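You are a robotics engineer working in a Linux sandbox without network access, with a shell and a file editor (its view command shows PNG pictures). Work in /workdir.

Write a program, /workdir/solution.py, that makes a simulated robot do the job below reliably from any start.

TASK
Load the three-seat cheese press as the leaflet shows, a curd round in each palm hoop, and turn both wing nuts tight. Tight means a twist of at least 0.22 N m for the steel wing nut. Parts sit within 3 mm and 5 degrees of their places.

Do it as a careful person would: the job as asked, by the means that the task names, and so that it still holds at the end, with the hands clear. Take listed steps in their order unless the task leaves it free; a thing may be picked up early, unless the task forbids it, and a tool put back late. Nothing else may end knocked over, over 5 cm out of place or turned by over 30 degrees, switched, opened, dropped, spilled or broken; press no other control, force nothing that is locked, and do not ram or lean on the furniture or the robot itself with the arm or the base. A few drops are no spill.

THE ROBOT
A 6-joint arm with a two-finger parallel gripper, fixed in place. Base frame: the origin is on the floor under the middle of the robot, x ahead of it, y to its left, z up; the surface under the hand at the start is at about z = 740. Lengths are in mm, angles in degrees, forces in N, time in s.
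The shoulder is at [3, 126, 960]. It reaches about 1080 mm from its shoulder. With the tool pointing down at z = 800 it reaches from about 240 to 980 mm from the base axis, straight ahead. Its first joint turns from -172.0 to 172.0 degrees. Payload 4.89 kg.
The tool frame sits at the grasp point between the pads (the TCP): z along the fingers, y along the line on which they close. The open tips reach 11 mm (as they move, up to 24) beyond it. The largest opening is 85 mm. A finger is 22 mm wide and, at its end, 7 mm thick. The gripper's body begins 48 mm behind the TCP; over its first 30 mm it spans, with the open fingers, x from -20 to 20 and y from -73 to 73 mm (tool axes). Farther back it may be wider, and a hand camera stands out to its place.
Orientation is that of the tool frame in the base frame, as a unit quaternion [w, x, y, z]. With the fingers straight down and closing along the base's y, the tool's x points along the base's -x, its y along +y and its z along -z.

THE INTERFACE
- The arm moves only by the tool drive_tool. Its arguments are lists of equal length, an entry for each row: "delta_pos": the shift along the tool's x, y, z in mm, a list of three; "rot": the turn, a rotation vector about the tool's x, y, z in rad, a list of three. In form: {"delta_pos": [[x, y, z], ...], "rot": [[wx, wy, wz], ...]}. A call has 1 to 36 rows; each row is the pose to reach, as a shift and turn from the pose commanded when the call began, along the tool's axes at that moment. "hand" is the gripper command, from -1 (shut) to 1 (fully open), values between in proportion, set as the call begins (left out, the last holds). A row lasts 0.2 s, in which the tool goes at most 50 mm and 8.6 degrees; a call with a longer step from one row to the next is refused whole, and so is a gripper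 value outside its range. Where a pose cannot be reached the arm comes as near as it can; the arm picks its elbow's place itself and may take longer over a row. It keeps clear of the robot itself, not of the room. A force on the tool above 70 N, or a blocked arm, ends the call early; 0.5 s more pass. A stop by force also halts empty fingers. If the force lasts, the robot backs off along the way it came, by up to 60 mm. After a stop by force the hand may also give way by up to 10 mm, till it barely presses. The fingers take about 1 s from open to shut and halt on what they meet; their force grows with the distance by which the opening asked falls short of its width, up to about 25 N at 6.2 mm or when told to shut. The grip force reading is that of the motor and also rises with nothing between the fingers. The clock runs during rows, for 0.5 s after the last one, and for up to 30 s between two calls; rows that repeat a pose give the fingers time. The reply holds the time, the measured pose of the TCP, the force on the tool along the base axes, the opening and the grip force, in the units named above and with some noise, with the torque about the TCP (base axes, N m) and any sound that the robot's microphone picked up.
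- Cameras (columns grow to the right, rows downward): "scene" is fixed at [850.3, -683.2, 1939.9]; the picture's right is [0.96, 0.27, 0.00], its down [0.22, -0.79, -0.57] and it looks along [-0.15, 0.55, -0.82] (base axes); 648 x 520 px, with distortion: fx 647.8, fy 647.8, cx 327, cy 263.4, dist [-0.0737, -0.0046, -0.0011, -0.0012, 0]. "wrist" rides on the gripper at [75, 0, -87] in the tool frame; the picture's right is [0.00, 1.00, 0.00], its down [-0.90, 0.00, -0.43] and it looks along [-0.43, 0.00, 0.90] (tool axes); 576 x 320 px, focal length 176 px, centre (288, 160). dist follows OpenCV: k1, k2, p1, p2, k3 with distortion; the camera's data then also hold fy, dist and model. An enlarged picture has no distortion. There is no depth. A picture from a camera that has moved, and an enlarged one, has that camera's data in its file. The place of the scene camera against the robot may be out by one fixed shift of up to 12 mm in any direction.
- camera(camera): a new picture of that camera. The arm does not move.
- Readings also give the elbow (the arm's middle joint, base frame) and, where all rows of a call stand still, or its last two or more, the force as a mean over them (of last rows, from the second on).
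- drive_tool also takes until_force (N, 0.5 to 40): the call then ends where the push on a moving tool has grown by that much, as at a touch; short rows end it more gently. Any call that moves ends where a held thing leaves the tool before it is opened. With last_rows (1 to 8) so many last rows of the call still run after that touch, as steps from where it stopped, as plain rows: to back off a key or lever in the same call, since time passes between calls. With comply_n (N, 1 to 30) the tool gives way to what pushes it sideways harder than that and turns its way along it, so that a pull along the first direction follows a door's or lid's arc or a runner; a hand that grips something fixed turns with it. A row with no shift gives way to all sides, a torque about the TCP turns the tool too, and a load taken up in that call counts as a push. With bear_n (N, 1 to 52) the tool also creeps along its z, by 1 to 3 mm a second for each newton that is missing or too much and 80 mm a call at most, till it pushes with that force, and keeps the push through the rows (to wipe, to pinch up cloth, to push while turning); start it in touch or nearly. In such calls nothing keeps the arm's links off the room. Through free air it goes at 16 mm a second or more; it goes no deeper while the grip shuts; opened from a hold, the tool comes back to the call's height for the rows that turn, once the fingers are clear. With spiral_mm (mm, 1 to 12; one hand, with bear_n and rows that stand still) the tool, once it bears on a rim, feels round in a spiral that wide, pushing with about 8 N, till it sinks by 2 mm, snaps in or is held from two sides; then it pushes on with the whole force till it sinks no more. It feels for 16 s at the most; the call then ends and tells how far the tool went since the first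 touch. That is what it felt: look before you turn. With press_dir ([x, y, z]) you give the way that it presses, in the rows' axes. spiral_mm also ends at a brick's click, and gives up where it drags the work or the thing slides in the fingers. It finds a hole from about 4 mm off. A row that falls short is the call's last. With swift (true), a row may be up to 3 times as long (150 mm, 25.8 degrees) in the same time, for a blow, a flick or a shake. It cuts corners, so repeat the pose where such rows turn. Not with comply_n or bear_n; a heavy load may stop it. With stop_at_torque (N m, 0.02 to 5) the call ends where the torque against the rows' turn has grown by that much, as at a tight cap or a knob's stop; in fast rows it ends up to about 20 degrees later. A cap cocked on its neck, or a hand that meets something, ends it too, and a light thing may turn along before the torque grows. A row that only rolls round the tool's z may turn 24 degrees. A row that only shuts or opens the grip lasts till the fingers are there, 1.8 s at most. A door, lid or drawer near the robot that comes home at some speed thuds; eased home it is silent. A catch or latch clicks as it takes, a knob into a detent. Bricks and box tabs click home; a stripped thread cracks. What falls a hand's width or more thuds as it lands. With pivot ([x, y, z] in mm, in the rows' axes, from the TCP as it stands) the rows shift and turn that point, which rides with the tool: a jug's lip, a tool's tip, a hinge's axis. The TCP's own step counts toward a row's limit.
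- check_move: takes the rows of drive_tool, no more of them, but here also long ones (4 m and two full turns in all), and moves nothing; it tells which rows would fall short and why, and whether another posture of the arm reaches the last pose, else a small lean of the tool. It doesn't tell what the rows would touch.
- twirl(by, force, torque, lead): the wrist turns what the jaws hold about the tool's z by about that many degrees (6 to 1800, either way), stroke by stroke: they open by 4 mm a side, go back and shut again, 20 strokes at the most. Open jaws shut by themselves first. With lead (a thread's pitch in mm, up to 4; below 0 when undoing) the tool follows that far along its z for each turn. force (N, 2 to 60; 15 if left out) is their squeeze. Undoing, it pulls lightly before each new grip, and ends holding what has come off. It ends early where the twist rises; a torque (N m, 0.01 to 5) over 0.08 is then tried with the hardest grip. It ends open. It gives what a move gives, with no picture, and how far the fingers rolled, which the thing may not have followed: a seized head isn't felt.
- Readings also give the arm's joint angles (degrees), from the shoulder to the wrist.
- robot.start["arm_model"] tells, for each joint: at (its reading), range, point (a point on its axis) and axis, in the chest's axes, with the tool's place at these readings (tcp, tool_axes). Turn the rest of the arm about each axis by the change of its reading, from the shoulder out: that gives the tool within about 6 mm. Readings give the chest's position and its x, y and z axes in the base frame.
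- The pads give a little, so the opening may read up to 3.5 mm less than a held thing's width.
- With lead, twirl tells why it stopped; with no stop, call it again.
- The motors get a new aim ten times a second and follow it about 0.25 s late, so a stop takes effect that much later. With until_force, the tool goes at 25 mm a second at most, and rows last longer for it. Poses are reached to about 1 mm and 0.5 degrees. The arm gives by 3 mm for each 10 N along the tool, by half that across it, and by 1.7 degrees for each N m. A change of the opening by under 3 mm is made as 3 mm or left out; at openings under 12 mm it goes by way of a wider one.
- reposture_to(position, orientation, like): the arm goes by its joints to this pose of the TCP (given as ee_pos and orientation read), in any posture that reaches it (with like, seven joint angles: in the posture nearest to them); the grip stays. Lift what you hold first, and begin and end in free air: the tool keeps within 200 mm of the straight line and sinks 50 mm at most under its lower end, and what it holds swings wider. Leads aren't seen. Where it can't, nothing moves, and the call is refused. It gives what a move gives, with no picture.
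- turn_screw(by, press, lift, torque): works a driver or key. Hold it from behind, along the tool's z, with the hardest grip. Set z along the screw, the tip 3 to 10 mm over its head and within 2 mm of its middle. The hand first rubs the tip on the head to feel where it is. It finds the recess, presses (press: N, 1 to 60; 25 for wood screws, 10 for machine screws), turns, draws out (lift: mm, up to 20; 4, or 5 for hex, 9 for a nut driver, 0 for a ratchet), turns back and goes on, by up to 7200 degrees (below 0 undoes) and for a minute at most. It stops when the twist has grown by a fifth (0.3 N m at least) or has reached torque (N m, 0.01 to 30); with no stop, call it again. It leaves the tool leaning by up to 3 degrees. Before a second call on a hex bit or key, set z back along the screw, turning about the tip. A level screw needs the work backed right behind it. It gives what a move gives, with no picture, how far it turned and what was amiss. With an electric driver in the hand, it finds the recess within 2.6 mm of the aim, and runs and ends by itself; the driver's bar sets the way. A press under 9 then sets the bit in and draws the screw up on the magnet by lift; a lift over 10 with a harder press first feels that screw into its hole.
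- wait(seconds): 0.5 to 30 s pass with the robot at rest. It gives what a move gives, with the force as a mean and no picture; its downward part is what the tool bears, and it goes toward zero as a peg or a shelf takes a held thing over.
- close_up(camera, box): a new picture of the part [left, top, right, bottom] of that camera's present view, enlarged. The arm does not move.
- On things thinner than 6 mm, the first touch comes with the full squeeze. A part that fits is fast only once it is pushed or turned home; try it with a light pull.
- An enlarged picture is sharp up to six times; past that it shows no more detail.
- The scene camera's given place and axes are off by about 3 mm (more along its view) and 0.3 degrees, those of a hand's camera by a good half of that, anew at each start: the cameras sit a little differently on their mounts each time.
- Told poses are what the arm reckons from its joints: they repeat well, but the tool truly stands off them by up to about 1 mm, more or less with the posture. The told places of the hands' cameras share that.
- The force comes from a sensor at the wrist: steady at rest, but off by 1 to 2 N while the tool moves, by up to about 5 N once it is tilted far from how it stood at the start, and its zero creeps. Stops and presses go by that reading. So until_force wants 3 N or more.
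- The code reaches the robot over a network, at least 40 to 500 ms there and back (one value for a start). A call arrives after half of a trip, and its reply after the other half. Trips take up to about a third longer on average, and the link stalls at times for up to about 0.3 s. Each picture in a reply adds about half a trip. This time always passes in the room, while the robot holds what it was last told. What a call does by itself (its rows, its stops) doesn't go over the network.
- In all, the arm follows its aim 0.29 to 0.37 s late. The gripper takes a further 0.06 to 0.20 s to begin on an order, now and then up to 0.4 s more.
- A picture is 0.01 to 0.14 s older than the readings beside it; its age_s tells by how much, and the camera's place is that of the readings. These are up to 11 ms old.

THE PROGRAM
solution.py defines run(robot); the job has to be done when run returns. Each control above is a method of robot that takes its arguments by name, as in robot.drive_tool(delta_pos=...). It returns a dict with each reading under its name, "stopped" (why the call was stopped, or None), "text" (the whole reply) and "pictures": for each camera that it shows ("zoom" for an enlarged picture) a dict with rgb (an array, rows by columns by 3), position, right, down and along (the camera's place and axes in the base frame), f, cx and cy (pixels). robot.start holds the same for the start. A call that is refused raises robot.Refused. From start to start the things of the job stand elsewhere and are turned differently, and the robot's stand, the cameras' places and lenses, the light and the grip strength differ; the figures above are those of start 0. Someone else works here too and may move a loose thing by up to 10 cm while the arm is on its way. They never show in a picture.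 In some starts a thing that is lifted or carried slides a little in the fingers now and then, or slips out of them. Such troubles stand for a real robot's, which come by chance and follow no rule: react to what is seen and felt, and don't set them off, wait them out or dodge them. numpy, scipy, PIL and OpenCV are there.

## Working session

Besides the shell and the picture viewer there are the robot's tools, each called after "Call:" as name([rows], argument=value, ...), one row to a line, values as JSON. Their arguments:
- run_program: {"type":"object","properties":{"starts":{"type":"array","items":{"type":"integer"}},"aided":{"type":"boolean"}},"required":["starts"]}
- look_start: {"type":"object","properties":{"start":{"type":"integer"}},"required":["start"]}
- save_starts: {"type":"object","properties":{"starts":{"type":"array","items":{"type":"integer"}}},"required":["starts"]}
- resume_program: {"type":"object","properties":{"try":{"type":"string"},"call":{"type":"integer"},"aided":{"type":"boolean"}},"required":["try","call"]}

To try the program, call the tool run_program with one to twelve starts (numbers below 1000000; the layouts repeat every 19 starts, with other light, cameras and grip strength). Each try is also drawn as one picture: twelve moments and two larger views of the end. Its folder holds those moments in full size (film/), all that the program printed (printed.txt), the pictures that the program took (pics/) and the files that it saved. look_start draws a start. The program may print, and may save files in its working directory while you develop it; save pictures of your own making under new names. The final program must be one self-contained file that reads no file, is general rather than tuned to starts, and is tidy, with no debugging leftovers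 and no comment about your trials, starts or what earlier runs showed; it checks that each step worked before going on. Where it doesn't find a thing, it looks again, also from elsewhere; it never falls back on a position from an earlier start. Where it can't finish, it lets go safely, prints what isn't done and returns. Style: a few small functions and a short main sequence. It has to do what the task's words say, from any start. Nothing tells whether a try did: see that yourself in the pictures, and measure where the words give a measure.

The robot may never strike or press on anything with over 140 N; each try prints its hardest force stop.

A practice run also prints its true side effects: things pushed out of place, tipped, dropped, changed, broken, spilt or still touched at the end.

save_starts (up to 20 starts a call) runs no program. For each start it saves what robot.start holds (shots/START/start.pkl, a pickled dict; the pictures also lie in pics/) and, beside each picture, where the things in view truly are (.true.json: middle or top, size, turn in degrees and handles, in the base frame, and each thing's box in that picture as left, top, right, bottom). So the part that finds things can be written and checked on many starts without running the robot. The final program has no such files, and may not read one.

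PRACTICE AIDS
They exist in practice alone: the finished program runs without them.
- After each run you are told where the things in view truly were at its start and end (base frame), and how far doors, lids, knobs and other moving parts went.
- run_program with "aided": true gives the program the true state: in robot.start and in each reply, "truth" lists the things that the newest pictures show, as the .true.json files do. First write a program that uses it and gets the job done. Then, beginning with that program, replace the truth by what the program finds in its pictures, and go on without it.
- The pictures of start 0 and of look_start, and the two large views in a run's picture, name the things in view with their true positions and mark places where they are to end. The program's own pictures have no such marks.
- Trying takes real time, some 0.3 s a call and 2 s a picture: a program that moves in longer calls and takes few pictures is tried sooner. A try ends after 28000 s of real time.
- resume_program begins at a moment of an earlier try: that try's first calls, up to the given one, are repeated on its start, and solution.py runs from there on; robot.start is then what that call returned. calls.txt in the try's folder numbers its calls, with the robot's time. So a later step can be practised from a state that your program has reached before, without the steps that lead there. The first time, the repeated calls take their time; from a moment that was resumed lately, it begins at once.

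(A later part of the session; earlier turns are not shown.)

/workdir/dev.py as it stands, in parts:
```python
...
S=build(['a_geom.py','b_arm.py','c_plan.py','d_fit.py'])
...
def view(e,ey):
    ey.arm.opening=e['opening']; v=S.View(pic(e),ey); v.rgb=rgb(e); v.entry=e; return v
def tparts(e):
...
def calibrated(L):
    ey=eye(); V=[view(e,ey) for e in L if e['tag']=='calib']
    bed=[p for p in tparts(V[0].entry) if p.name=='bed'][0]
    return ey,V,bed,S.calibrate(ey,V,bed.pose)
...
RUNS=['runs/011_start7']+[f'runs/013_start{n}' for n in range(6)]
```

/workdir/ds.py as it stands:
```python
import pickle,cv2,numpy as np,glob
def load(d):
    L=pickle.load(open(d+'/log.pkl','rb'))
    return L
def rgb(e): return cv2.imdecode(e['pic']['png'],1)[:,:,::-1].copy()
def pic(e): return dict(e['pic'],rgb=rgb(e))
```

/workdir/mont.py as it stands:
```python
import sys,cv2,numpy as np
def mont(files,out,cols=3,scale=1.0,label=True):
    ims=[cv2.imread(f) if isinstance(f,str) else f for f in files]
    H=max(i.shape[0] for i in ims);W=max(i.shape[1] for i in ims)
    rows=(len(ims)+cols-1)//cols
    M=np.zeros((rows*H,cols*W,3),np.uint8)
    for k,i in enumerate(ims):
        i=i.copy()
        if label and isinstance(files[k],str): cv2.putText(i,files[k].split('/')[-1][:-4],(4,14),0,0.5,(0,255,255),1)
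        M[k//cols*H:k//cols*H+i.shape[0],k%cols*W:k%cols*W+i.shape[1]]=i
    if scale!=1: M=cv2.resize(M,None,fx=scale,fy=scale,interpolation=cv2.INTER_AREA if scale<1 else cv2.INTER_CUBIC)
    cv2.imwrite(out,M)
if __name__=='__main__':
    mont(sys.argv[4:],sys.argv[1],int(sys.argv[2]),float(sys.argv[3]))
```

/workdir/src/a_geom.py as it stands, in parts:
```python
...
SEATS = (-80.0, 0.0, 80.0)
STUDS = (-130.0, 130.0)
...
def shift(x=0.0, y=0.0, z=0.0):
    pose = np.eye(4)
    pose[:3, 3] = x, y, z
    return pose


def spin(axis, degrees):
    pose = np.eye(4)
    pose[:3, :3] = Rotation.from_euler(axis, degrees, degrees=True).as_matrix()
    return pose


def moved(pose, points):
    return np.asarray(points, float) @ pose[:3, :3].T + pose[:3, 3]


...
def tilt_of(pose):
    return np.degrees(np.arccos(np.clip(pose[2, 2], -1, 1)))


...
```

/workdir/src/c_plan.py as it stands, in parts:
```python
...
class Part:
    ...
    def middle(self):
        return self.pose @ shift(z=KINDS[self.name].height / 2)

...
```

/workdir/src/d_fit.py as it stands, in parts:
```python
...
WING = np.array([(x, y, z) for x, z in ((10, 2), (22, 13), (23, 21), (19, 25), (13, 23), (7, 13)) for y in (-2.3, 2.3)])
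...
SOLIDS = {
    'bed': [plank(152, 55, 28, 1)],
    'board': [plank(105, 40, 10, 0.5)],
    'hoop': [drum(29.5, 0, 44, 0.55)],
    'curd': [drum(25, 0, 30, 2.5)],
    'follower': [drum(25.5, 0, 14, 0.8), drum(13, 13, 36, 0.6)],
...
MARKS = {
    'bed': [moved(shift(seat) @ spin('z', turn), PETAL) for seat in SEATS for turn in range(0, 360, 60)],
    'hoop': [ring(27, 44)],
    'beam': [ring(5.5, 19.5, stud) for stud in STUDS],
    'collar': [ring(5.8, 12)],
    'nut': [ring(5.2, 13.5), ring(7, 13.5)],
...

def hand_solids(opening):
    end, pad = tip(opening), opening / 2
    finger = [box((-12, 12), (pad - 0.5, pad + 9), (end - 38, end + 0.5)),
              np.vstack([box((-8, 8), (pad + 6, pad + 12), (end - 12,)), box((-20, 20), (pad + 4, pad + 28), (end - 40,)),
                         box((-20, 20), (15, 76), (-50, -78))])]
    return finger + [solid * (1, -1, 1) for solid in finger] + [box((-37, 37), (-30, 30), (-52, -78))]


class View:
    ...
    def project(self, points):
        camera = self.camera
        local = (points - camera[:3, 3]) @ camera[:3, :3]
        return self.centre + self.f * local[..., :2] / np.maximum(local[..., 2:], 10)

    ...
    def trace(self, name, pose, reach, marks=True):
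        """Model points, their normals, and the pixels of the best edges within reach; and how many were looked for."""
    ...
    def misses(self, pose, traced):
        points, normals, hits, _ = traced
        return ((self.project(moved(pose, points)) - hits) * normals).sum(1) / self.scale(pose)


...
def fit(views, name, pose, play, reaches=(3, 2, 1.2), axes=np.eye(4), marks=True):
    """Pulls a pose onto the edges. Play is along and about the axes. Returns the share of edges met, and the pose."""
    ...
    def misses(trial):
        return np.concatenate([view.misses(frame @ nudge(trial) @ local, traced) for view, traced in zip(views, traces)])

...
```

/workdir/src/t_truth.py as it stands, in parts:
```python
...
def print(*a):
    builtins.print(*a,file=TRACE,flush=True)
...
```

View /workdir/tmp/m.png

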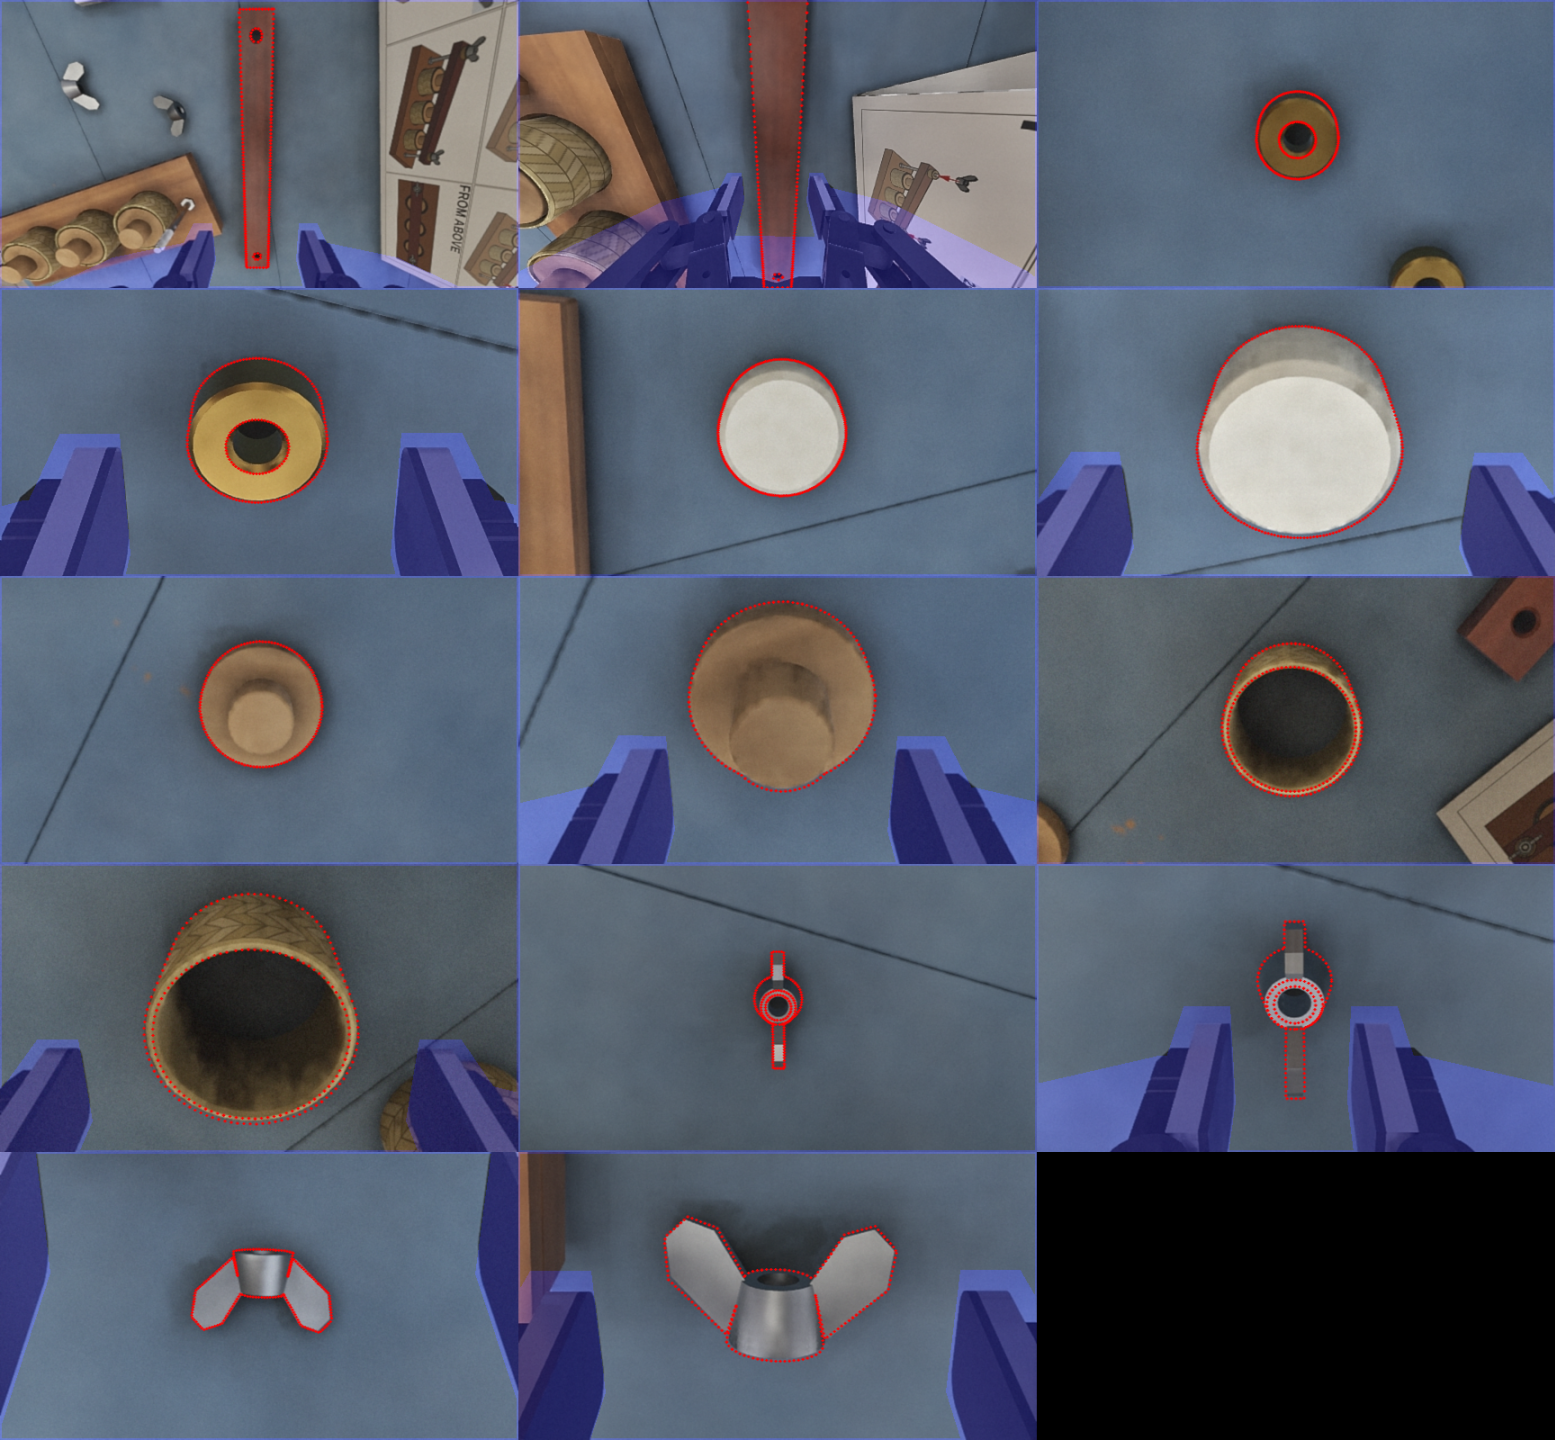

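```bash
cd /workdir; cat > t3.py <<'EOF'
from dev import *
from scipy.optimize import minimize
import sys
ring,drum,plank=S.ring,S.drum,S.plank
def setm(name,x):
    if name=='hoop': S.SOLIDS[name]=[drum(x[0],0,x[1],x[2])]; S.MARKS[name]=[ring(x[3],x[4])]
    if name=='curd': S.SOLIDS[name]=[drum(x[0],0,x[1],x[2])]
    if name=='follower': S.SOLIDS[name]=[drum(x[0],0,x[1],x[2]),drum(x[3],13,x[4],x[5])]
    if name=='collar': S.SOLIDS[name]=[drum(x[0],0,x[1],x[2])]; S.MARKS[name]=[ring(x[3],x[4])]
    if name=='beam': S.SOLIDS[name]=[plank(x[0],x[1],20,x[2])]; S.MARKS[name]=[ring(x[3],x[4],s) for s in (-130,130)]
    if name=='nut':
        W=np.array([(a,y,b) for a,b in x[6:].reshape(-1,2) for y in (-x[3],x[3])])
        S.SOLIDS[name]=[np.vstack([ring(x[0],0),ring(x[1],x[2])]),W,W*(-1,1,1)]; S.MARKS[name]=[ring(x[4],x[5]),ring(x[1],x[2])]
X0=dict(hoop=[29.5,44,.8,26.6,43.5],curd=[25,30,3],follower=[25.5,14,1,13,36,1],collar=[13,12,1.2,5.5,12],beam=[150,16,.7,5.5,19.5],nut=[10,7,13.5,2.2,4.6,13.3, 9.5,2,22,13,23,21,19,25,13,23,6.5,13])
pairs={}
for r in RUNS[1:5]:
    L=load(r); ey,V,bed,pose=calibrated(L); seen=set()
    for e0,e in zip(L,L[1:]):
        t=e['tag'].split()
        if t[0]=='near' and t[1] in sys.argv[1:]:
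            v=view(e,ey); name=t[1]
            c=[p for p in tparts(e) if p.name==name]
            if not c: continue
            p=min(c,key=lambda p:np.linalg.norm(v.project(p.middle[:3,3])-(288,160)))
            if name!='nut' and (p.tilt>5 or p.pose[2,3]>741): continue
            if len([1 for q in pairs.get(name,[]) if q[2]==(r,p.lying)])>=2: continue
            pairs.setdefault(name,[]).append([[view(e0,ey),v],p.pose,(r,p.lying)])
for name,P in pairs.items():
    x=np.array(X0[name],float)
    def cost(x,refit=False):
        setm(name,x); m=[]
        for pr in P:
            ly=pr[2][1]
            q,f=S.fit(pr[0],name,pr[1],[3,3,2 if ly else 0,3 if ly else 0,3 if ly else 0,5 if name in('nut','beam') else 0],reaches=(2,1.2) if refit else (1.,))
            if refit: pr[1]=f
            for v in pr[0]:
                tr=v.trace(name,f,1.2); m.append(v.misses(f,tr))
        m=np.concatenate(m); return np.mean(np.log1p((m/0.25)**2))
    c=cost(x,True); print(name,len(P),c)
    for step in (0.6,0.4,0.25,0.15,0.1):
        for k in range(len(x)):
            for s in (step,-step):
                y=x.copy(); y[k]+=s; cy=cost(y)
                if cy<c: 
                    x,c=y,cy; break
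        c=cost(x,True); print('  ',x,round(c,3),flush=True)
    if name=='nut': print([ (round(pr[1][2,3]-740,1),round(S.tilt_of(pr[1]),1)) for pr in P if pr[2][1]])
EOF
(python3 t3.py hoop curd follower collar beam > tmp/o1.txt &  python3 t3.py nut > tmp/o2.txt; wait); cat tmp/o1.txt tmp/o2.txt
```

```text
hoop 8 1.2736620178824674
   [29.5 43.4  1.4 27.2 43.5] 0.869
   [29.5 43.8  1.4 27.6 43.1] 0.587
   [29.5  43.55  1.4  27.6  43.1 ] 0.566
   [29.65 43.4   1.55 27.45 43.25] 0.567
   [29.75 43.3   1.55 27.55 43.15] 0.542
curd 8 0.6734088197212612
   [25.  29.4  3.6] 0.282
   [25.  29.8  3.6] 0.249
   [25.  29.8  3.6] 0.249
   [25.   29.65  3.6 ] 0.242
   [25.   29.65  3.6 ] 0.242
follower 8 0.42507156307971655
   [25.5 14.6  1.  12.4 36.   1. ] 0.34
   [25.5 14.2  1.  12.4 36.   1. ] 0.303
   [25.5 14.2  1.  12.4 36.   1. ] 0.303
   [25.5 14.2  1.  12.4 36.   1. ] 0.303
   [25.6 14.1  1.1 12.4 36.   1. ] 0.258
beam 4 1.1388668083890854
   [149.4  16.    0.1   5.5  18.9] 0.989
   [149.   16.4   0.5   5.5  19.3] 0.845
   [149.25  16.15   0.25   5.5   19.05] 0.786
   [149.25  16.3    0.4    5.5   19.05] 0.766
   [149.25  16.2    0.4    5.5   19.05] 0.759
collar 8 0.9231847024994236
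   [13.  11.4  1.2  6.1 11.4] 0.633
   [13.  11.   1.2  5.7 11.8] 0.554
   [13.   11.25  1.2   5.95 11.8 ] 0.506
   [12.85 11.4   1.05  5.8  11.95] 0.433
   [12.85 11.4   1.05  5.9  11.85] 0.429
nut 15 0.9208710336755469
   [10.   7.6 12.9  2.2  4.  12.7 10.1  1.4 22.  13.  23.  21.  19.  25.  13.  23.   6.5 13. ] 0.575
   [10.   7.6 12.9  2.2  4.  13.1 10.5  1.4 22.  13.  23.  20.6 19.  25.  13.  23.   6.5 13. ] 0.556
   [10.    7.6  12.9   1.95  4.25 12.85 10.5   1.4  22.   12.75 23.   20.6  19.25 25.   13.   23.    6.5  13.  ] 0.541
   [10.    7.6  12.75  2.1   4.1  13.   10.35  1.4  22.   12.9  23.   20.75 19.1  24.85 13.   23.    6.65 13.  ] 0.514
   [ 9.9   7.5  12.85  2.1   4.1  13.   10.35  1.4  22.   12.9  23.   20.65 19.1  24.85 13.   23.    6.65 13.  ] 0.506
[(np.float64(9.2), np.float64(103.9)), (np.float64(9.8), np.float64(103.1)), (np.float64(9.8), np.float64(103.3)), (np.float64(9.7), np.float64(103.4)), (np.float64(9.7), np.float64(103.4)), (np.float64(8.7), np.float64(102.9)), (np.float64(9.5), np.float64(103.2)), (np.float64(8.9), np.float64(102.4))]
```

```bash
cd /workdir; python3 - <<'EOF'
s=open('src/d_fit.py').read()
a=s.index("WING = "); b=s.index("def hand_solids")
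s=s[:a]+'''WING = np.array([(x, y, z) for x, z in ((10.4, 1.4), (22, 13), (23, 20.7), (19, 25), (13, 23), (6.6, 13))
                 for y in (-2.1, 2.1)])
PETAL = np.array([(2, 0, 21), (11.6, -3.2, 21), (23, 0, 21), (11.6, 3.2, 21)])
SOLIDS = {
    'bed': [plank(152, 55, 28, 1)],
    'board': [plank(105, 40, 10, 0.5)],
    'hoop': [drum(29.6, 0, 43.6, 1.5)],
    'curd': [drum(25, 0, 29.8, 3.6)],
    'follower': [drum(25.5, 0, 14, 1), drum(12.5, 13, 36, 1)],
    'beam': [plank(150, 16, 20, 0.4)],
    'collar': [drum(12.9, 0, 11.5, 1.1)],
    'nut': [np.vstack([ring(10, 0), ring(7.5, 13)]), WING, WING * (-1, 1, 1)],
}
MARKS = {
    'bed': [moved(shift(seat) @ spin('z', turn), PETAL) for seat in SEATS for turn in range(0, 360, 60)],
    'hoop': [ring(27.5, 43.2)],
    'beam': [ring(5.5, 19, stud) for stud in STUDS],
    'collar': [ring(5.9, 11.8)],
    'nut': [ring(4.1, 13), ring(7.5, 13)],
}


'''+s[b:]
open('src/d_fit.py','w').write(s)
EOF
python3 t2.py | cut -c1-200; grep -h -A8 "grasp follower" runs/013_start1/trace.txt | grep "hand': -1" | cut -c1-150|head -2; python3 - <<'EOF'
import pickle,cv2,numpy as np
s=pickle.load(open('/workdir/shots/2/start.pkl','rb')); a=s['pictures']['wrist']['rgb']; b=cv2.imread('/workdir/shots/2/pics/000_wrist.png')[:,:,::-1]
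print(a.dtype,a[60,150],b[60,150],a[160,220],np.abs(a.astype(int)-b).mean())
EOF
```

```text
beam far 5 q [0.86 0.87 0.92] err [0.72 1.27 1.39] dz by run {'0': 6.1, '1': 3.0, '2': 3.8, '3': 5.2, '5': 6.2}
beam near 5 q [1. 1. 1.] err [0.75 1.   1.13] dz by run {'0': 0.7, '1': 0.4, '2': 0.3, '3': 1.1, '5': 0.8}
collar far 10 q [0.77 0.79 0.82] err [0.58 1.68 1.7 ] dz by run {'0': -2.9, '1': -1.1, '2': -0.8, '3': -0.7, '5': -1.6}
collar near 10 q [0.94 0.96 0.97] err [0.68 1.39 1.6 ] dz by run {'0': -1.2, '1': -0.5, '2': -0.4, '3': -0.3, '5': -0.9}
curd far 19 q [0.9 1.  1. ] err [0.61 1.19 1.6 ] dz by run {'0': 0.6, '1': 0.2, '2': -0.0, '3': 0.1, '4': 0.4, '5': 0.4, '7': -0.1}
curd near 19 q [0.89 1.   1.  ] err [0.7  1.16 1.4 ] dz by run {'0': -0.8, '1': -0.1, '2': -0.6, '3': -0.5, '4': -0.2, '5': -0.4, '7': -0.7}
follower far 18 q [0.99 1.   1.  ] err [0.63 1.34 1.82] dz by run {'0': 1.3, '1': 1.3, '2': 1.3, '3': 1.7, '5': 0.6}
follower near 18 q [0.99 1.   1.  ] err [0.56 1.34 1.42] dz by run {'0': -0.5, '1': 0.2, '2': -0.0, '3': -0.1, '5': -0.4}
hoop far 26 q [0.59 0.78 0.85] err [0.53 0.98 1.21] dz by run {'0': 0.5, '1': 0.7, '2': 0.7, '3': 0.6, '4': 0.3, '5': 0.3, '7': 0.6}
hoop near 26 q [0.57 0.74 0.78] err [0.59 0.83 1.43] dz by run {'0': -0.5, '1': -0.1, '2': -0.3, '3': -0.2, '4': -0.4, '5': -0.3, '7': -0.3}
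nut far 10 q [0.75 0.83 0.87] err [0.95 1.55 1.83] dz by run {'0': 0.0, '1': -0.8, '2': -0.4, '3': -0.6, '5': -0.1}
nut near 10 q [0.83 0.88 0.92] err [0.78 1.51 1.78] dz by run {'0': -1.2, '1': -1.1, '2': -0.7, '3': -1.1, '5': -1.0}
nutL far 38 q [0.64 0.88 0.91] err [1.32 1.93 2.86] dz by run {'0': -1.1, '1': 0.0, '2': 0.4, '3': 0.3, '5': -0.2}
nutL near 32 q [0.7  0.8  0.87] err [1.14 1.81 2.27] dz by run {'0': -0.8, '1': -0.0, '2': 0.1, '3': -1.8, '5': -1.7}
    t=255.9 p=[784.9, 266.9, 782.5] e=[0.0, 0.1, 0.0] F=[-0.2, 0.3, 0.8] T=[-0.05, -0.02, 0.01] w=25.7 gf=40.0 q6=-5.1 {'hand': -1.0}  
    t=285.5 p=[870.5, 220.3, 782.5] e=[0.0, 0.0, 0.1] F=[0.2, 0.1, 0.3] T=[-0.01, 0.04, 0.02] w=25.7 gf=39.6 q6=-8.9 {'hand': -1.0}  
uint8 [139 163 185] [139 163 185] [178 161 153] 0.0
```

```bash
cd /workdir; ls; ls src runs; wc -l src/*.py dev.py ds.py; cat src/a_geom.py src/b_arm.py
```

```text
dev.py
ds.py
e1.py
e2.py
e3.py
e4.py
e5.py
e6.py
geo1.py
geo2.py
geo3.py
geo4.py
lib0.py
lib1.py
mont.py
ortho.py
pics
runs
shots
solution.py
src
st1.py
start0
t1.py
t2.py
t3.py
tmp
runs:
002_start7
003_start1
004_start7
005_start7
006_start7
007_start7
008_start7
009_start7
010_start7
011_start7
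012_start26
012_start7
013_start0
013_start1
013_start2
013_start3
013_start4
013_start5

src:
a_geom.py
b_arm.py
c_plan.py
d_fit.py
e_job.py
t_truth.py
x1.py
   76 src/a_geom.py
  100 src/b_arm.py
   59 src/c_plan.py
  244 src/d_fit.py
  225 src/e_job.py
   92 src/t_truth.py
   19 src/x1.py
   41 dev.py
    6 ds.py
  862 total
"""Loads the three-seat cheese press and tightens its wing nuts. Units: mm, degrees, N."""
from collections import namedtuple
from dataclasses import dataclass

import cv2
import numpy as np
from scipy import ndimage
from scipy.spatial.transform import Rotation

TABLE = 740.0
CRUISE = TABLE + 205
SEATS = (-80.0, 0.0, 80.0)
STUDS = (-130.0, 130.0)
STUD_TOP = 129.3
UP = np.array([0.0, 0.0, 1.0])


class Trouble(Exception):
    """A step that could not be brought off."""


# ---------------------------------------------------------------- poses (4 x 4 matrices)

def shift(x=0.0, y=0.0, z=0.0):
    pose = np.eye(4)
    pose[:3, 3] = x, y, z
    return pose


def spin(axis, degrees):
    pose = np.eye(4)
    pose[:3, :3] = Rotation.from_euler(axis, degrees, degrees=True).as_matrix()
    return pose


def moved(pose, points):
    return np.asarray(points, float) @ pose[:3, :3].T + pose[:3, 3]


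def turn_between(a, b):
    return Rotation.from_matrix(a[:3, :3].T @ b[:3, :3]).as_rotvec()


def heading(vector):
    return np.degrees(np.arctan2(vector[1], vector[0]))


def tilt_of(pose):
    return np.degrees(np.arccos(np.clip(pose[2, 2], -1, 1)))


def apart(a, b):
    return np.hypot(*(a[:2, 3] - b[:2, 3]))


def raised(pose, by):
    return shift(z=by) @ pose


def at_height(pose, z):
    return raised(pose, z - pose[2, 3])


DOWN = spin('y', 180)
inverse = np.linalg.inv


def attitude(yaw, lean=0.0):
    """Fingers down with the camera behind as seen along yaw; a lean swings the tips forward."""
    return spin('z', yaw) @ spin('y', -lean) @ DOWN


def tip(opening):
    """How far the fingertips reach beyond the TCP."""
    return np.sqrt(57.15 ** 2 - (opening / 2 - 4.9) ** 2) - 32.0


# ---------------------------------------------------------------- the arm

class Arm:
    """Straight moves, long moves and the gripper, in the base frame."""
    SIDE, WRIST, OFFSET = 133.7, 242.0, 100.0

    def __init__(self, robot):
        self.robot = robot
        self.hub = np.add(robot.start['chest position'], robot.start['arm_model']['point'][0])
        self.note(robot.start)

    def note(self, reply):
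        self.reply = reply
        self.pose = shift(*reply['ee_pos'])
        self.pose[:3, :3] = Rotation.from_quat(np.roll(reply['orientation'], -1)).as_matrix()
        self.opening = reply['grip_width']
        return reply

    def posture(self, pose):
        """A pose as swing, wrist radius, TCP height, pitch, roll and turn of the last joint."""
        wrist = pose[:3, 3] - self.WRIST * pose[:3, 2] - self.hub
        out = np.sqrt(max(wrist[0] ** 2 + wrist[1] ** 2 - self.SIDE ** 2, 1.0))
        swing = (heading(wrist) - heading((out, self.SIDE)) + 180) % 360 - 180
        hand = Rotation.from_matrix((spin('z', -swing) @ pose @ DOWN)[:3, :3])
        return np.r_[swing, out, pose[2, 3], hand.as_euler('YXZ', degrees=True)]

    def pose_of(self, posture):
        swing, out, z, *hand = posture
        pose = shift(*self.hub) @ spin('z', swing) @ shift(out, self.SIDE) @ spin('YXZ', hand) @ DOWN
        return at_height(pose @ shift(z=self.WRIST), z)

    def reaches(self, pose):
        swing, out, z, pitch, _, roll = self.posture(pose)
        rise = z - self.WRIST * pose[2, 2] - self.hub[2] + self.OFFSET * np.sin(np.radians(pitch))
        span = np.hypot(out - self.OFFSET * np.cos(np.radians(pitch)), rise)
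        return 185 < span < 806 and out > 200 and abs(swing) < 160 and abs(roll) < 171

    def drive(self, poses, **options):
        """Runs through the poses; returns why the robot stopped early, if it did."""
        for first in range(0, len(poses), 36):
            rows = poses[first:first + 36]
            self.note(self.robot.drive_tool(
                delta_pos=[(inverse(self.pose) @ row)[:3, 3].tolist() for row in rows],
                rot=[turn_between(self.pose, row).tolist() for row in rows], **options))
            trace('drive', self, rows[-1], options)
            if self.reply['stopped']:
                break
        return self.reply['stopped']

    @staticmethod
    def line(start, end, step=45.0, turn=8.0):
        way, rotation = end[:3, 3] - start[:3, 3], turn_between(start, end)
        count = int(max(np.linalg.norm(way) / step, np.degrees(np.linalg.norm(rotation)) / turn)) + 1
        poses = [shift(*(way * k / count)) @ start for k in range(1, count + 1)]
        for k, pose in enumerate(poses, 1):
            pose[:3, :3] = start[:3, :3] @ Rotation.from_rotvec(rotation * k / count).as_matrix()
        return poses

    def go(self, pose, step=45.0, turn=8.0, **options):
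        return self.drive(self.line(self.pose, pose, step, turn), **options)

    def settle(self, pose):
        """Goes to a pose in free air and takes out what the first move left over."""
        for _ in range(3):
            self.go(pose)
            if np.linalg.norm((self.pose - pose)[:3, 3]) < 0.6 and np.linalg.norm(turn_between(self.pose, pose)) < 0.008:
                break

    def travel(self, pose, height=CRUISE, opening=None):
        """Rises, draws in, swings round, reaches out and sinks, so as to pass the tall things at the back."""
        start, end = self.posture(self.pose), self.posture(pose)
        stations = [start, start.copy(), end.copy(), end]
        stations[1][2] = stations[2][2] = max(height, end[2])
        if apart(self.pose, pose) > 150 or np.abs(end - start)[3:].max() > 30:
            inner = [station.copy() for station in stations[1:3]]
            for station in inner:
                station[1] = np.clip(station[1], 330, 560)
            stations[2:2] = inner
        poses = [self.pose]
        for a, b in zip(stations, stations[1:]):
            fine = [self.pose_of(a + (b - a) * f) for f in np.linspace(0, 1, 41)]
            length = sum(max(np.linalg.norm((q - p)[:3, 3]) / 46, np.linalg.norm(turn_between(p, q)) / 0.14)
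                         for p, q in zip(fine, fine[1:]))
            for f in np.linspace(0, 1, int(np.ceil(length - 0.02)) + 1)[1:]:
                poses += self.line(poses[-1], self.pose_of(a + (b - a) * f), 49, 8.5)
        options = {} if opening is None else {'hand': opening / 42.5 - 1}
        return self.drive(poses[1:] + [pose], **options)

    def grip(self, opening):
        self.drive([self.pose] * 2, hand=opening / 42.5 - 1)

    def lower(self, pose, slow_at, force=3.0):
        """Sinks to a pose, creeping near the given heights; tells whether something was touched."""
        heights = [self.pose[2, 3]]
        while heights[-1] > pose[2, 3]:
            near = min(abs(heights[-1] - 1 - z) for z in slow_at)
            heights.append(max(heights[-1] - np.clip(near / 2, 1.2, 5.0), pose[2, 3]))
        return bool(self.drive([at_height(pose, z) for z in heights[1:] or heights], until_force=force))
```

```bash
cd /workdir; cat src/c_plan.py src/d_fit.py
```

```text
# ---------------------------------------------------------------- parts, and room for the hand

Kind = namedtuple('Kind', 'half round height width opening squeeze tips floor')
KINDS = {
    'bed': Kind((152, 55), 0, 28, None, None, None, None, None),
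    'board': Kind((105, 40), 0, 10, None, None, None, None, None),
    'hoop': Kind((0, 0), 29.5, 44, 59, 80, 0, 22, 2),
    'curd': Kind((0, 0), 25, 30, 50, 72, 47.6, 18, 13),
    'follower': Kind((0, 0), 25.5, 36, 26, 48, 0, 18, 16),
    'beam': Kind((150, 16), 0, 20, 32, 48, 0, 4, 2),
    'collar': Kind((0, 0), 13, 12, 26, 46, 0, 2.5, 1.5),
    'nut': Kind((13, 0), 10, 25, 4.5, 26, 0, 15, 15),
}
LYING_NUT = Kind((10, 0), 14, 20, 46, 60, 0, 1.5, 1.5)


@dataclass(eq=False)
class Part:
    """A thing and its pose: origin in the middle of its base, z along its axis."""
    name: str
    pose: np.ndarray
    loaded: bool = False

    @property
    def lying(self):
        return tilt_of(self.pose) > 45

    @property
    def kind(self):
        return LYING_NUT if self.lying and self.name == 'nut' else KINDS[self.name]

    @property
    def middle(self):
        return self.pose @ shift(z=KINDS[self.name].height / 2)

    def gap(self, points):
        """Distance of points from the upright prism that holds the part."""
        kind, middle = self.kind, self.middle
        local = moved(inverse(shift(*middle[:3, 3]) @ spin('z', heading(middle[:, 0]))), points)
        beside = np.hypot(*np.maximum(np.abs(local[:, :2]) - kind.half, 0).T) - kind.round
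        gap = np.maximum(beside, local[:, 2] - kind.height / 2)
        if self.name == 'bed':
            stud = np.hypot(np.abs(local[:, 0]) - STUDS[1], local[:, 1]) - 10
            gap = np.minimum(gap, np.maximum(stud, points[:, 2] - TABLE - STUD_TOP))
        return gap


def hand_points(opening):
    """Points on the outside of the fingers, and of the hand behind them, in the tool frame."""
    end, pad = tip(opening), opening / 2
    fingers = [(x, side * (pad + y), end - back) for x in (-11, 0, 11) for side in (-1, 1)
               for y, back in ((0, 0), (7, 0), (9, 18), (22, 37))]
    body = [(x, y, z) for x, z in ((-20, -48), (20, -48), (-25, -80), (25, -80)) for y in np.linspace(-73, 73, 9)]
    body += [(x, y, z) for x in (-67, -45, 60, 80, 97) for y in (-20, 0, 20) for z in (-82, -120)]
    body += [(r * np.cos(a), r * np.sin(a), z) for r, z in ((42, -95), (45, -160), (62, -215), (62, -290))
             for a in np.arange(12) * np.pi / 6]
    return np.array(fingers), np.array(body)


# ---------------------------------------------------------------- shapes, and fitting them to pictures

def ring(radius, z, x=0.0):
    angles = np.arange(40) * np.pi / 20
    return np.column_stack([x + radius * np.cos(angles), radius * np.sin(angles), np.full(40, z)])


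def box(xs, ys, zs):
    return np.array([(x, y, z) for x in xs for y in ys for z in zs], float)


def drum(radius, low, high, bevel):
    return np.vstack([ring(radius - bevel, low), ring(radius, low + bevel),
                      ring(radius, high - bevel), ring(radius - bevel, high)])


def plank(x, y, high, bevel):
    return np.vstack([box((bevel - x, x - bevel), (bevel - y, y - bevel), (0, high)),
                      box((-x, x), (-y, y), (bevel, high - bevel))])


WING = np.array([(x, y, z) for x, z in ((10.4, 1.4), (22, 13), (23, 20.7), (19, 25), (13, 23), (6.6, 13))
                 for y in (-2.1, 2.1)])
PETAL = np.array([(2, 0, 21), (11.6, -3.2, 21), (23, 0, 21), (11.6, 3.2, 21)])
SOLIDS = {
    'bed': [plank(152, 55, 28, 1)],
    'board': [plank(105, 40, 10, 0.5)],
    'hoop': [drum(29.6, 0, 43.6, 1.5)],
    'curd': [drum(25, 0, 29.8, 3.6)],
    'follower': [drum(25.5, 0, 14, 1), drum(12.5, 13, 36, 1)],
    'beam': [plank(150, 16, 20, 0.4)],
    'collar': [drum(12.9, 0, 11.5, 1.1)],
    'nut': [np.vstack([ring(10, 0), ring(7.5, 13)]), WING, WING * (-1, 1, 1)],
}
MARKS = {
    'bed': [moved(shift(seat) @ spin('z', turn), PETAL) for seat in SEATS for turn in range(0, 360, 60)],
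    'hoop': [ring(27.5, 43.2)],
    'beam': [ring(5.5, 19, stud) for stud in STUDS],
    'collar': [ring(5.9, 11.8)],
    'nut': [ring(4.1, 13), ring(7.5, 13)],
}


def hand_solids(opening):
    end, pad = tip(opening), opening / 2
    finger = [box((-12, 12), (pad - 0.5, pad + 9), (end - 38, end + 0.5)),
              np.vstack([box((-8, 8), (pad + 6, pad + 12), (end - 12,)), box((-20, 20), (pad + 4, pad + 28), (end - 40,)),
                         box((-20, 20), (15, 76), (-50, -78))])]
    return finger + [solid * (1, -1, 1) for solid in finger] + [box((-37, 37), (-30, 30), (-52, -78))]


class View:
    """A picture of the wrist camera, with the means to hold shapes against it."""

    def __init__(self, picture, eye):
        self.eye, self.opening = eye, eye.arm.opening
        self.told = camera_pose(picture)
        self.tool = self.told @ inverse(eye.mount)
        self.f, self.centre = picture['f'], np.array([picture['cx'], picture['cy']]) - 0.5
        light = np.log(picture['rgb'].astype(np.float32) + 10)
        self.image = np.dstack([light[..., 0] - light[..., 1], light[..., 2] - light[..., 1], light[..., 1]])
        self.open = np.zeros(light.shape[:2], np.float32)
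        self.open[2:-2, 2:-2] = 1
        for solid in hand_solids(self.opening):
            self.hide(moved(self.tool, solid))
        self.cache = {}

    @property
    def camera(self):
        return self.told @ self.eye.error

    def project(self, points):
        camera = self.camera
        local = (points - camera[:3, 3]) @ camera[:3, :3]
        return self.centre + self.f * local[..., :2] / np.maximum(local[..., 2:], 10)

    def scale(self, pose):
        """Pixels to a millimetre at a pose."""
        return self.f / max((inverse(self.told) @ pose)[2, 3], 10)

    def hide(self, solid):
        cv2.fillConvexPoly(self.open, cv2.convexHull(self.project(solid).astype(np.int32)), 0)

    @staticmethod
    def sample(image, pixels):
        pixels = np.atleast_3d(pixels.astype(np.float32).T).T if pixels.ndim < 3 else pixels.astype(np.float32)
        return cv2.remap(image, pixels, None, cv2.INTER_LINEAR)

    def edges(self, blur):
        """Colour gradients as strength and doubled direction."""
        blur = max(round(blur * 2) / 2, 0.8)
        if blur not in self.cache:
            smooth = cv2.GaussianBlur(self.image * np.float32([2, 2, 1]), (0, 0), blur)
            dy, dx = (slope * blur for slope in np.gradient(smooth, axis=(0, 1)))
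            self.cache[blur] = np.dstack([(dx * dx + dy * dy).sum(2), (dx * dx - dy * dy).sum(2), (2 * dx * dy).sum(2)])
        return self.cache[blur]

    def grain(self, blur):
        """Edge directions, about 1 long on any clear edge, and where the picture is open."""
        key = 'grain', max(round(blur * 2) / 2, 0.8)
        if key not in self.cache:
            edges = self.edges(blur)
            near = cv2.GaussianBlur(edges[..., 0], (0, 0), 1.5 * key[1])
            weight = self.open / (0.5 * edges[..., 0] + near * 0.8 + FAINT ** 2)
            self.cache[key] = np.dstack([edges[..., 1] * weight, edges[..., 2] * weight, self.open])
        return self.cache[key]

    def outline(self, name, pose, count, marks=True):
        """Points of a shape that should show as edges, in its own frame, and the edges' normals in the picture."""
        loops = []
        for solid in SOLIDS[name]:
            pixels = self.project(moved(pose, solid)).astype(np.float32)
            loops.append(solid[cv2.convexHull(pixels, returnPoints=False)[:, 0]])
        solids = len(loops)
        sight = self.told[:3, 3] - pose[:3, 3]
        if marks and sight @ pose[:3, 2] > 0.5 * np.linalg.norm(sight):
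            loops += MARKS.get(name, [])
        loops = [np.vstack([loop, loop[:1]]) for loop in loops]
        drawn = [self.project(moved(pose, loop)) for loop in loops]
        sides = [np.diff(line, axis=0) for line in drawn]
        runs = [np.r_[0, np.cumsum(np.hypot(*side.T) + 1e-9)] for side in sides]
        pitch = sum(run[-1] for run in runs) / count
        points, normals = [], []
        for k, (loop, side, run) in enumerate(zip(loops, sides, runs)):
            at = np.arange(pitch * (k * 0.618 % 1), run[-1], pitch)
            i = np.searchsorted(run, at, 'right') - 1
            length = (run[i + 1] - run[i])[:, None]
            share = (at - run[i])[:, None] / length
            pixels, keep = drawn[k][i] + share * side[i], np.ones(len(at), bool)
            for other in range(solids) if k < solids else ():
                if other != k:
                    offset = pixels[:, None] - drawn[other][:-1]
                    keep &= (sides[other][:, 0] * offset[..., 1] < sides[other][:, 1] * offset[..., 0]).any(1)
            points.append((loop[i] + share * (loop[i + 1] - loop[i]))[keep])
            normals.append((side[i][:, ::-1] * (1, -1) / length)[keep])
        return np.vstack(points), np.vstack(normals)

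    def trace(self, name, pose, reach, marks=True):
        """Model points, their normals, and the pixels of the best edges within reach; and how many were looked for."""
        points, normals = self.outline(name, pose, 320 if name in ('bed', 'beam') else 140, marks)
        pixels = self.project(moved(pose, points))
        shown = self.sample(self.open, pixels)[0] > 0.99
        points, normals, pixels = points[shown], normals[shown], pixels[shown]
        if len(points) < 8:
            return points[:0], normals[:0], pixels[:0], 0
        span = max(reach * self.scale(pose), 2.5)
        steps = np.linspace(-span, span, 2 * int(span * 2) + 1)
        edges = self.sample(self.edges(span / 8), pixels[:, None] + steps[:, None] * normals[:, None])
        across = edges[..., 1] * (normals[:, :1] ** 2 - normals[:, 1:] ** 2) + edges[..., 2] * 2 * normals.prod(1)[:, None]
        strength = np.sqrt(np.maximum(across, 0))
        peak = (strength >= np.roll(strength, 1, 1)) & (strength >= np.roll(strength, -1, 1)) & (across > 0.6 * edges[..., 0])
        peak[:, [0, -1]] = False
        merit = peak * strength * np.exp(-(steps / span) ** 2)
        best = merit.argmax(1)
        rows = np.arange(len(best))
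        around = strength[rows[:, None], np.clip(best[:, None] + (-1, 0, 1), 0, len(steps) - 1)]
        vertex = 0.5 * (around[:, 0] - around[:, 2]) / np.minimum(around @ (1, -2, 1), -1e-9)
        found = merit[rows, best] > FAINT / 2
        hits = pixels + (steps[best] + np.clip(vertex, -0.5, 0.5) * (steps[1] - steps[0]))[:, None] * normals
        return points[found], normals[found], hits[found], len(points)

    def misses(self, pose, traced):
        points, normals, hits, _ = traced
        return ((self.project(moved(pose, points)) - hits) * normals).sum(1) / self.scale(pose)


FAINT = 0.015


def camera_pose(picture):
    pose = shift(*picture['position'])
    pose[:3, :3] = Rotation.from_matrix(np.column_stack([picture[axis] for axis in ('right', 'down', 'along')])).as_matrix()
    return pose


def nudge(values):
    """The small pose made of three shifts and three turns."""
    pose = shift(*values[:3])
    pose[:3, :3] = Rotation.from_rotvec(values[3:], degrees=True).as_matrix()
    return pose


def match(views, name, poses, reach, step=2.0):
    """Slides each pose over the table and returns the one whose outline has the best edges: score, pose."""
    grid = np.arange(-(reach // step), reach // step + 1) * step
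    slides = box(grid, grid, (0,))
    best = -1.0, poses[0]
    for pose in poses:
        total, shown = 0.0, 0.0
        for view in views:
            points, normals = view.outline(name, pose, 56, name != 'bed')
            grain = view.sample(view.grain(0.5 * step * view.scale(pose)), view.project(moved(pose, points) + slides[:, None]))
            total += (grain[..., 0] @ (normals[:, 0] ** 2 - normals[:, 1] ** 2) + grain[..., 1] @ (2 * normals.prod(1))) / len(points)
            shown += grain[..., 2].mean(1)
        scores = total / np.maximum(shown + 0.1, 0.7)
        if scores.max() > best[0]:
            best = scores.max(), shift(*slides[scores.argmax()]) @ pose
    return best


def solve(misses, play, start, scale):
    """Robust Gauss-Newton; play is how far each value is expected to stray from 0."""
    values, free = np.array(start, float), np.flatnonzero(play)
    for _ in range(3):
        miss = misses(values)
        slopes = np.column_stack([(misses(values + 0.01 * np.eye(len(play))[k]) - miss) / 0.01 for k in free])
        weight = 1 / (scale ** 2 + miss ** 2) / 4
        prior = 1 / np.square(play)[free]
        values[free] -= np.linalg.solve((slopes.T * weight) @ slopes + np.diag(prior),
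                                        (slopes.T * weight) @ miss + prior * values[free])
    return values


def fit(views, name, pose, play, reaches=(3, 2, 1.2), axes=np.eye(4), marks=True):
    """Pulls a pose onto the edges. Play is along and about the axes. Returns the share of edges met, and the pose."""
    frame = axes.copy()
    frame[:3, 3] = moved(pose, (0, 0, KINDS[name].height / 2))
    local, values = inverse(frame) @ pose, np.zeros(6)

    def misses(trial):
        return np.concatenate([view.misses(frame @ nudge(trial) @ local, traced) for view, traced in zip(views, traces)])

    for reach in reaches:
        traces = [view.trace(name, frame @ nudge(values) @ local, reach, marks) for view in views]
        values = solve(misses, np.array(play, float), values, reach / 4)
    slack = max(0.7, 0.8 / min(view.scale(pose) for view in views))
    return np.sum(np.abs(misses(values)) < slack) / max(sum(traced[3] for traced in traces), 40), frame @ nudge(values) @ local


def calibrate(eye, views, pose):
    """Finds how the wrist camera really sits, from pictures of the bed from all sides. Returns the bed's pose."""
    values = np.zeros(12)

    def misses(trial):
        eye.error = nudge(trial[6:])
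        return np.concatenate([view.misses(pose @ nudge(trial[:6]), traced) for view, traced in zip(views, traces)])

    for reach in (7, 5, 3, 2, 1.5, 1.2):
        traces = [view.trace('bed', pose @ nudge(values[:6]), reach, reach <= 2) for view in views]
        values = solve(misses, np.array([20, 20, 0, 0, 0, 5, 4, 4, 4, 0.5, 0.5, 0.5]), values, reach / 4)
        eye.error = nudge(values[6:])
    return pose @ nudge(values[:6])
```

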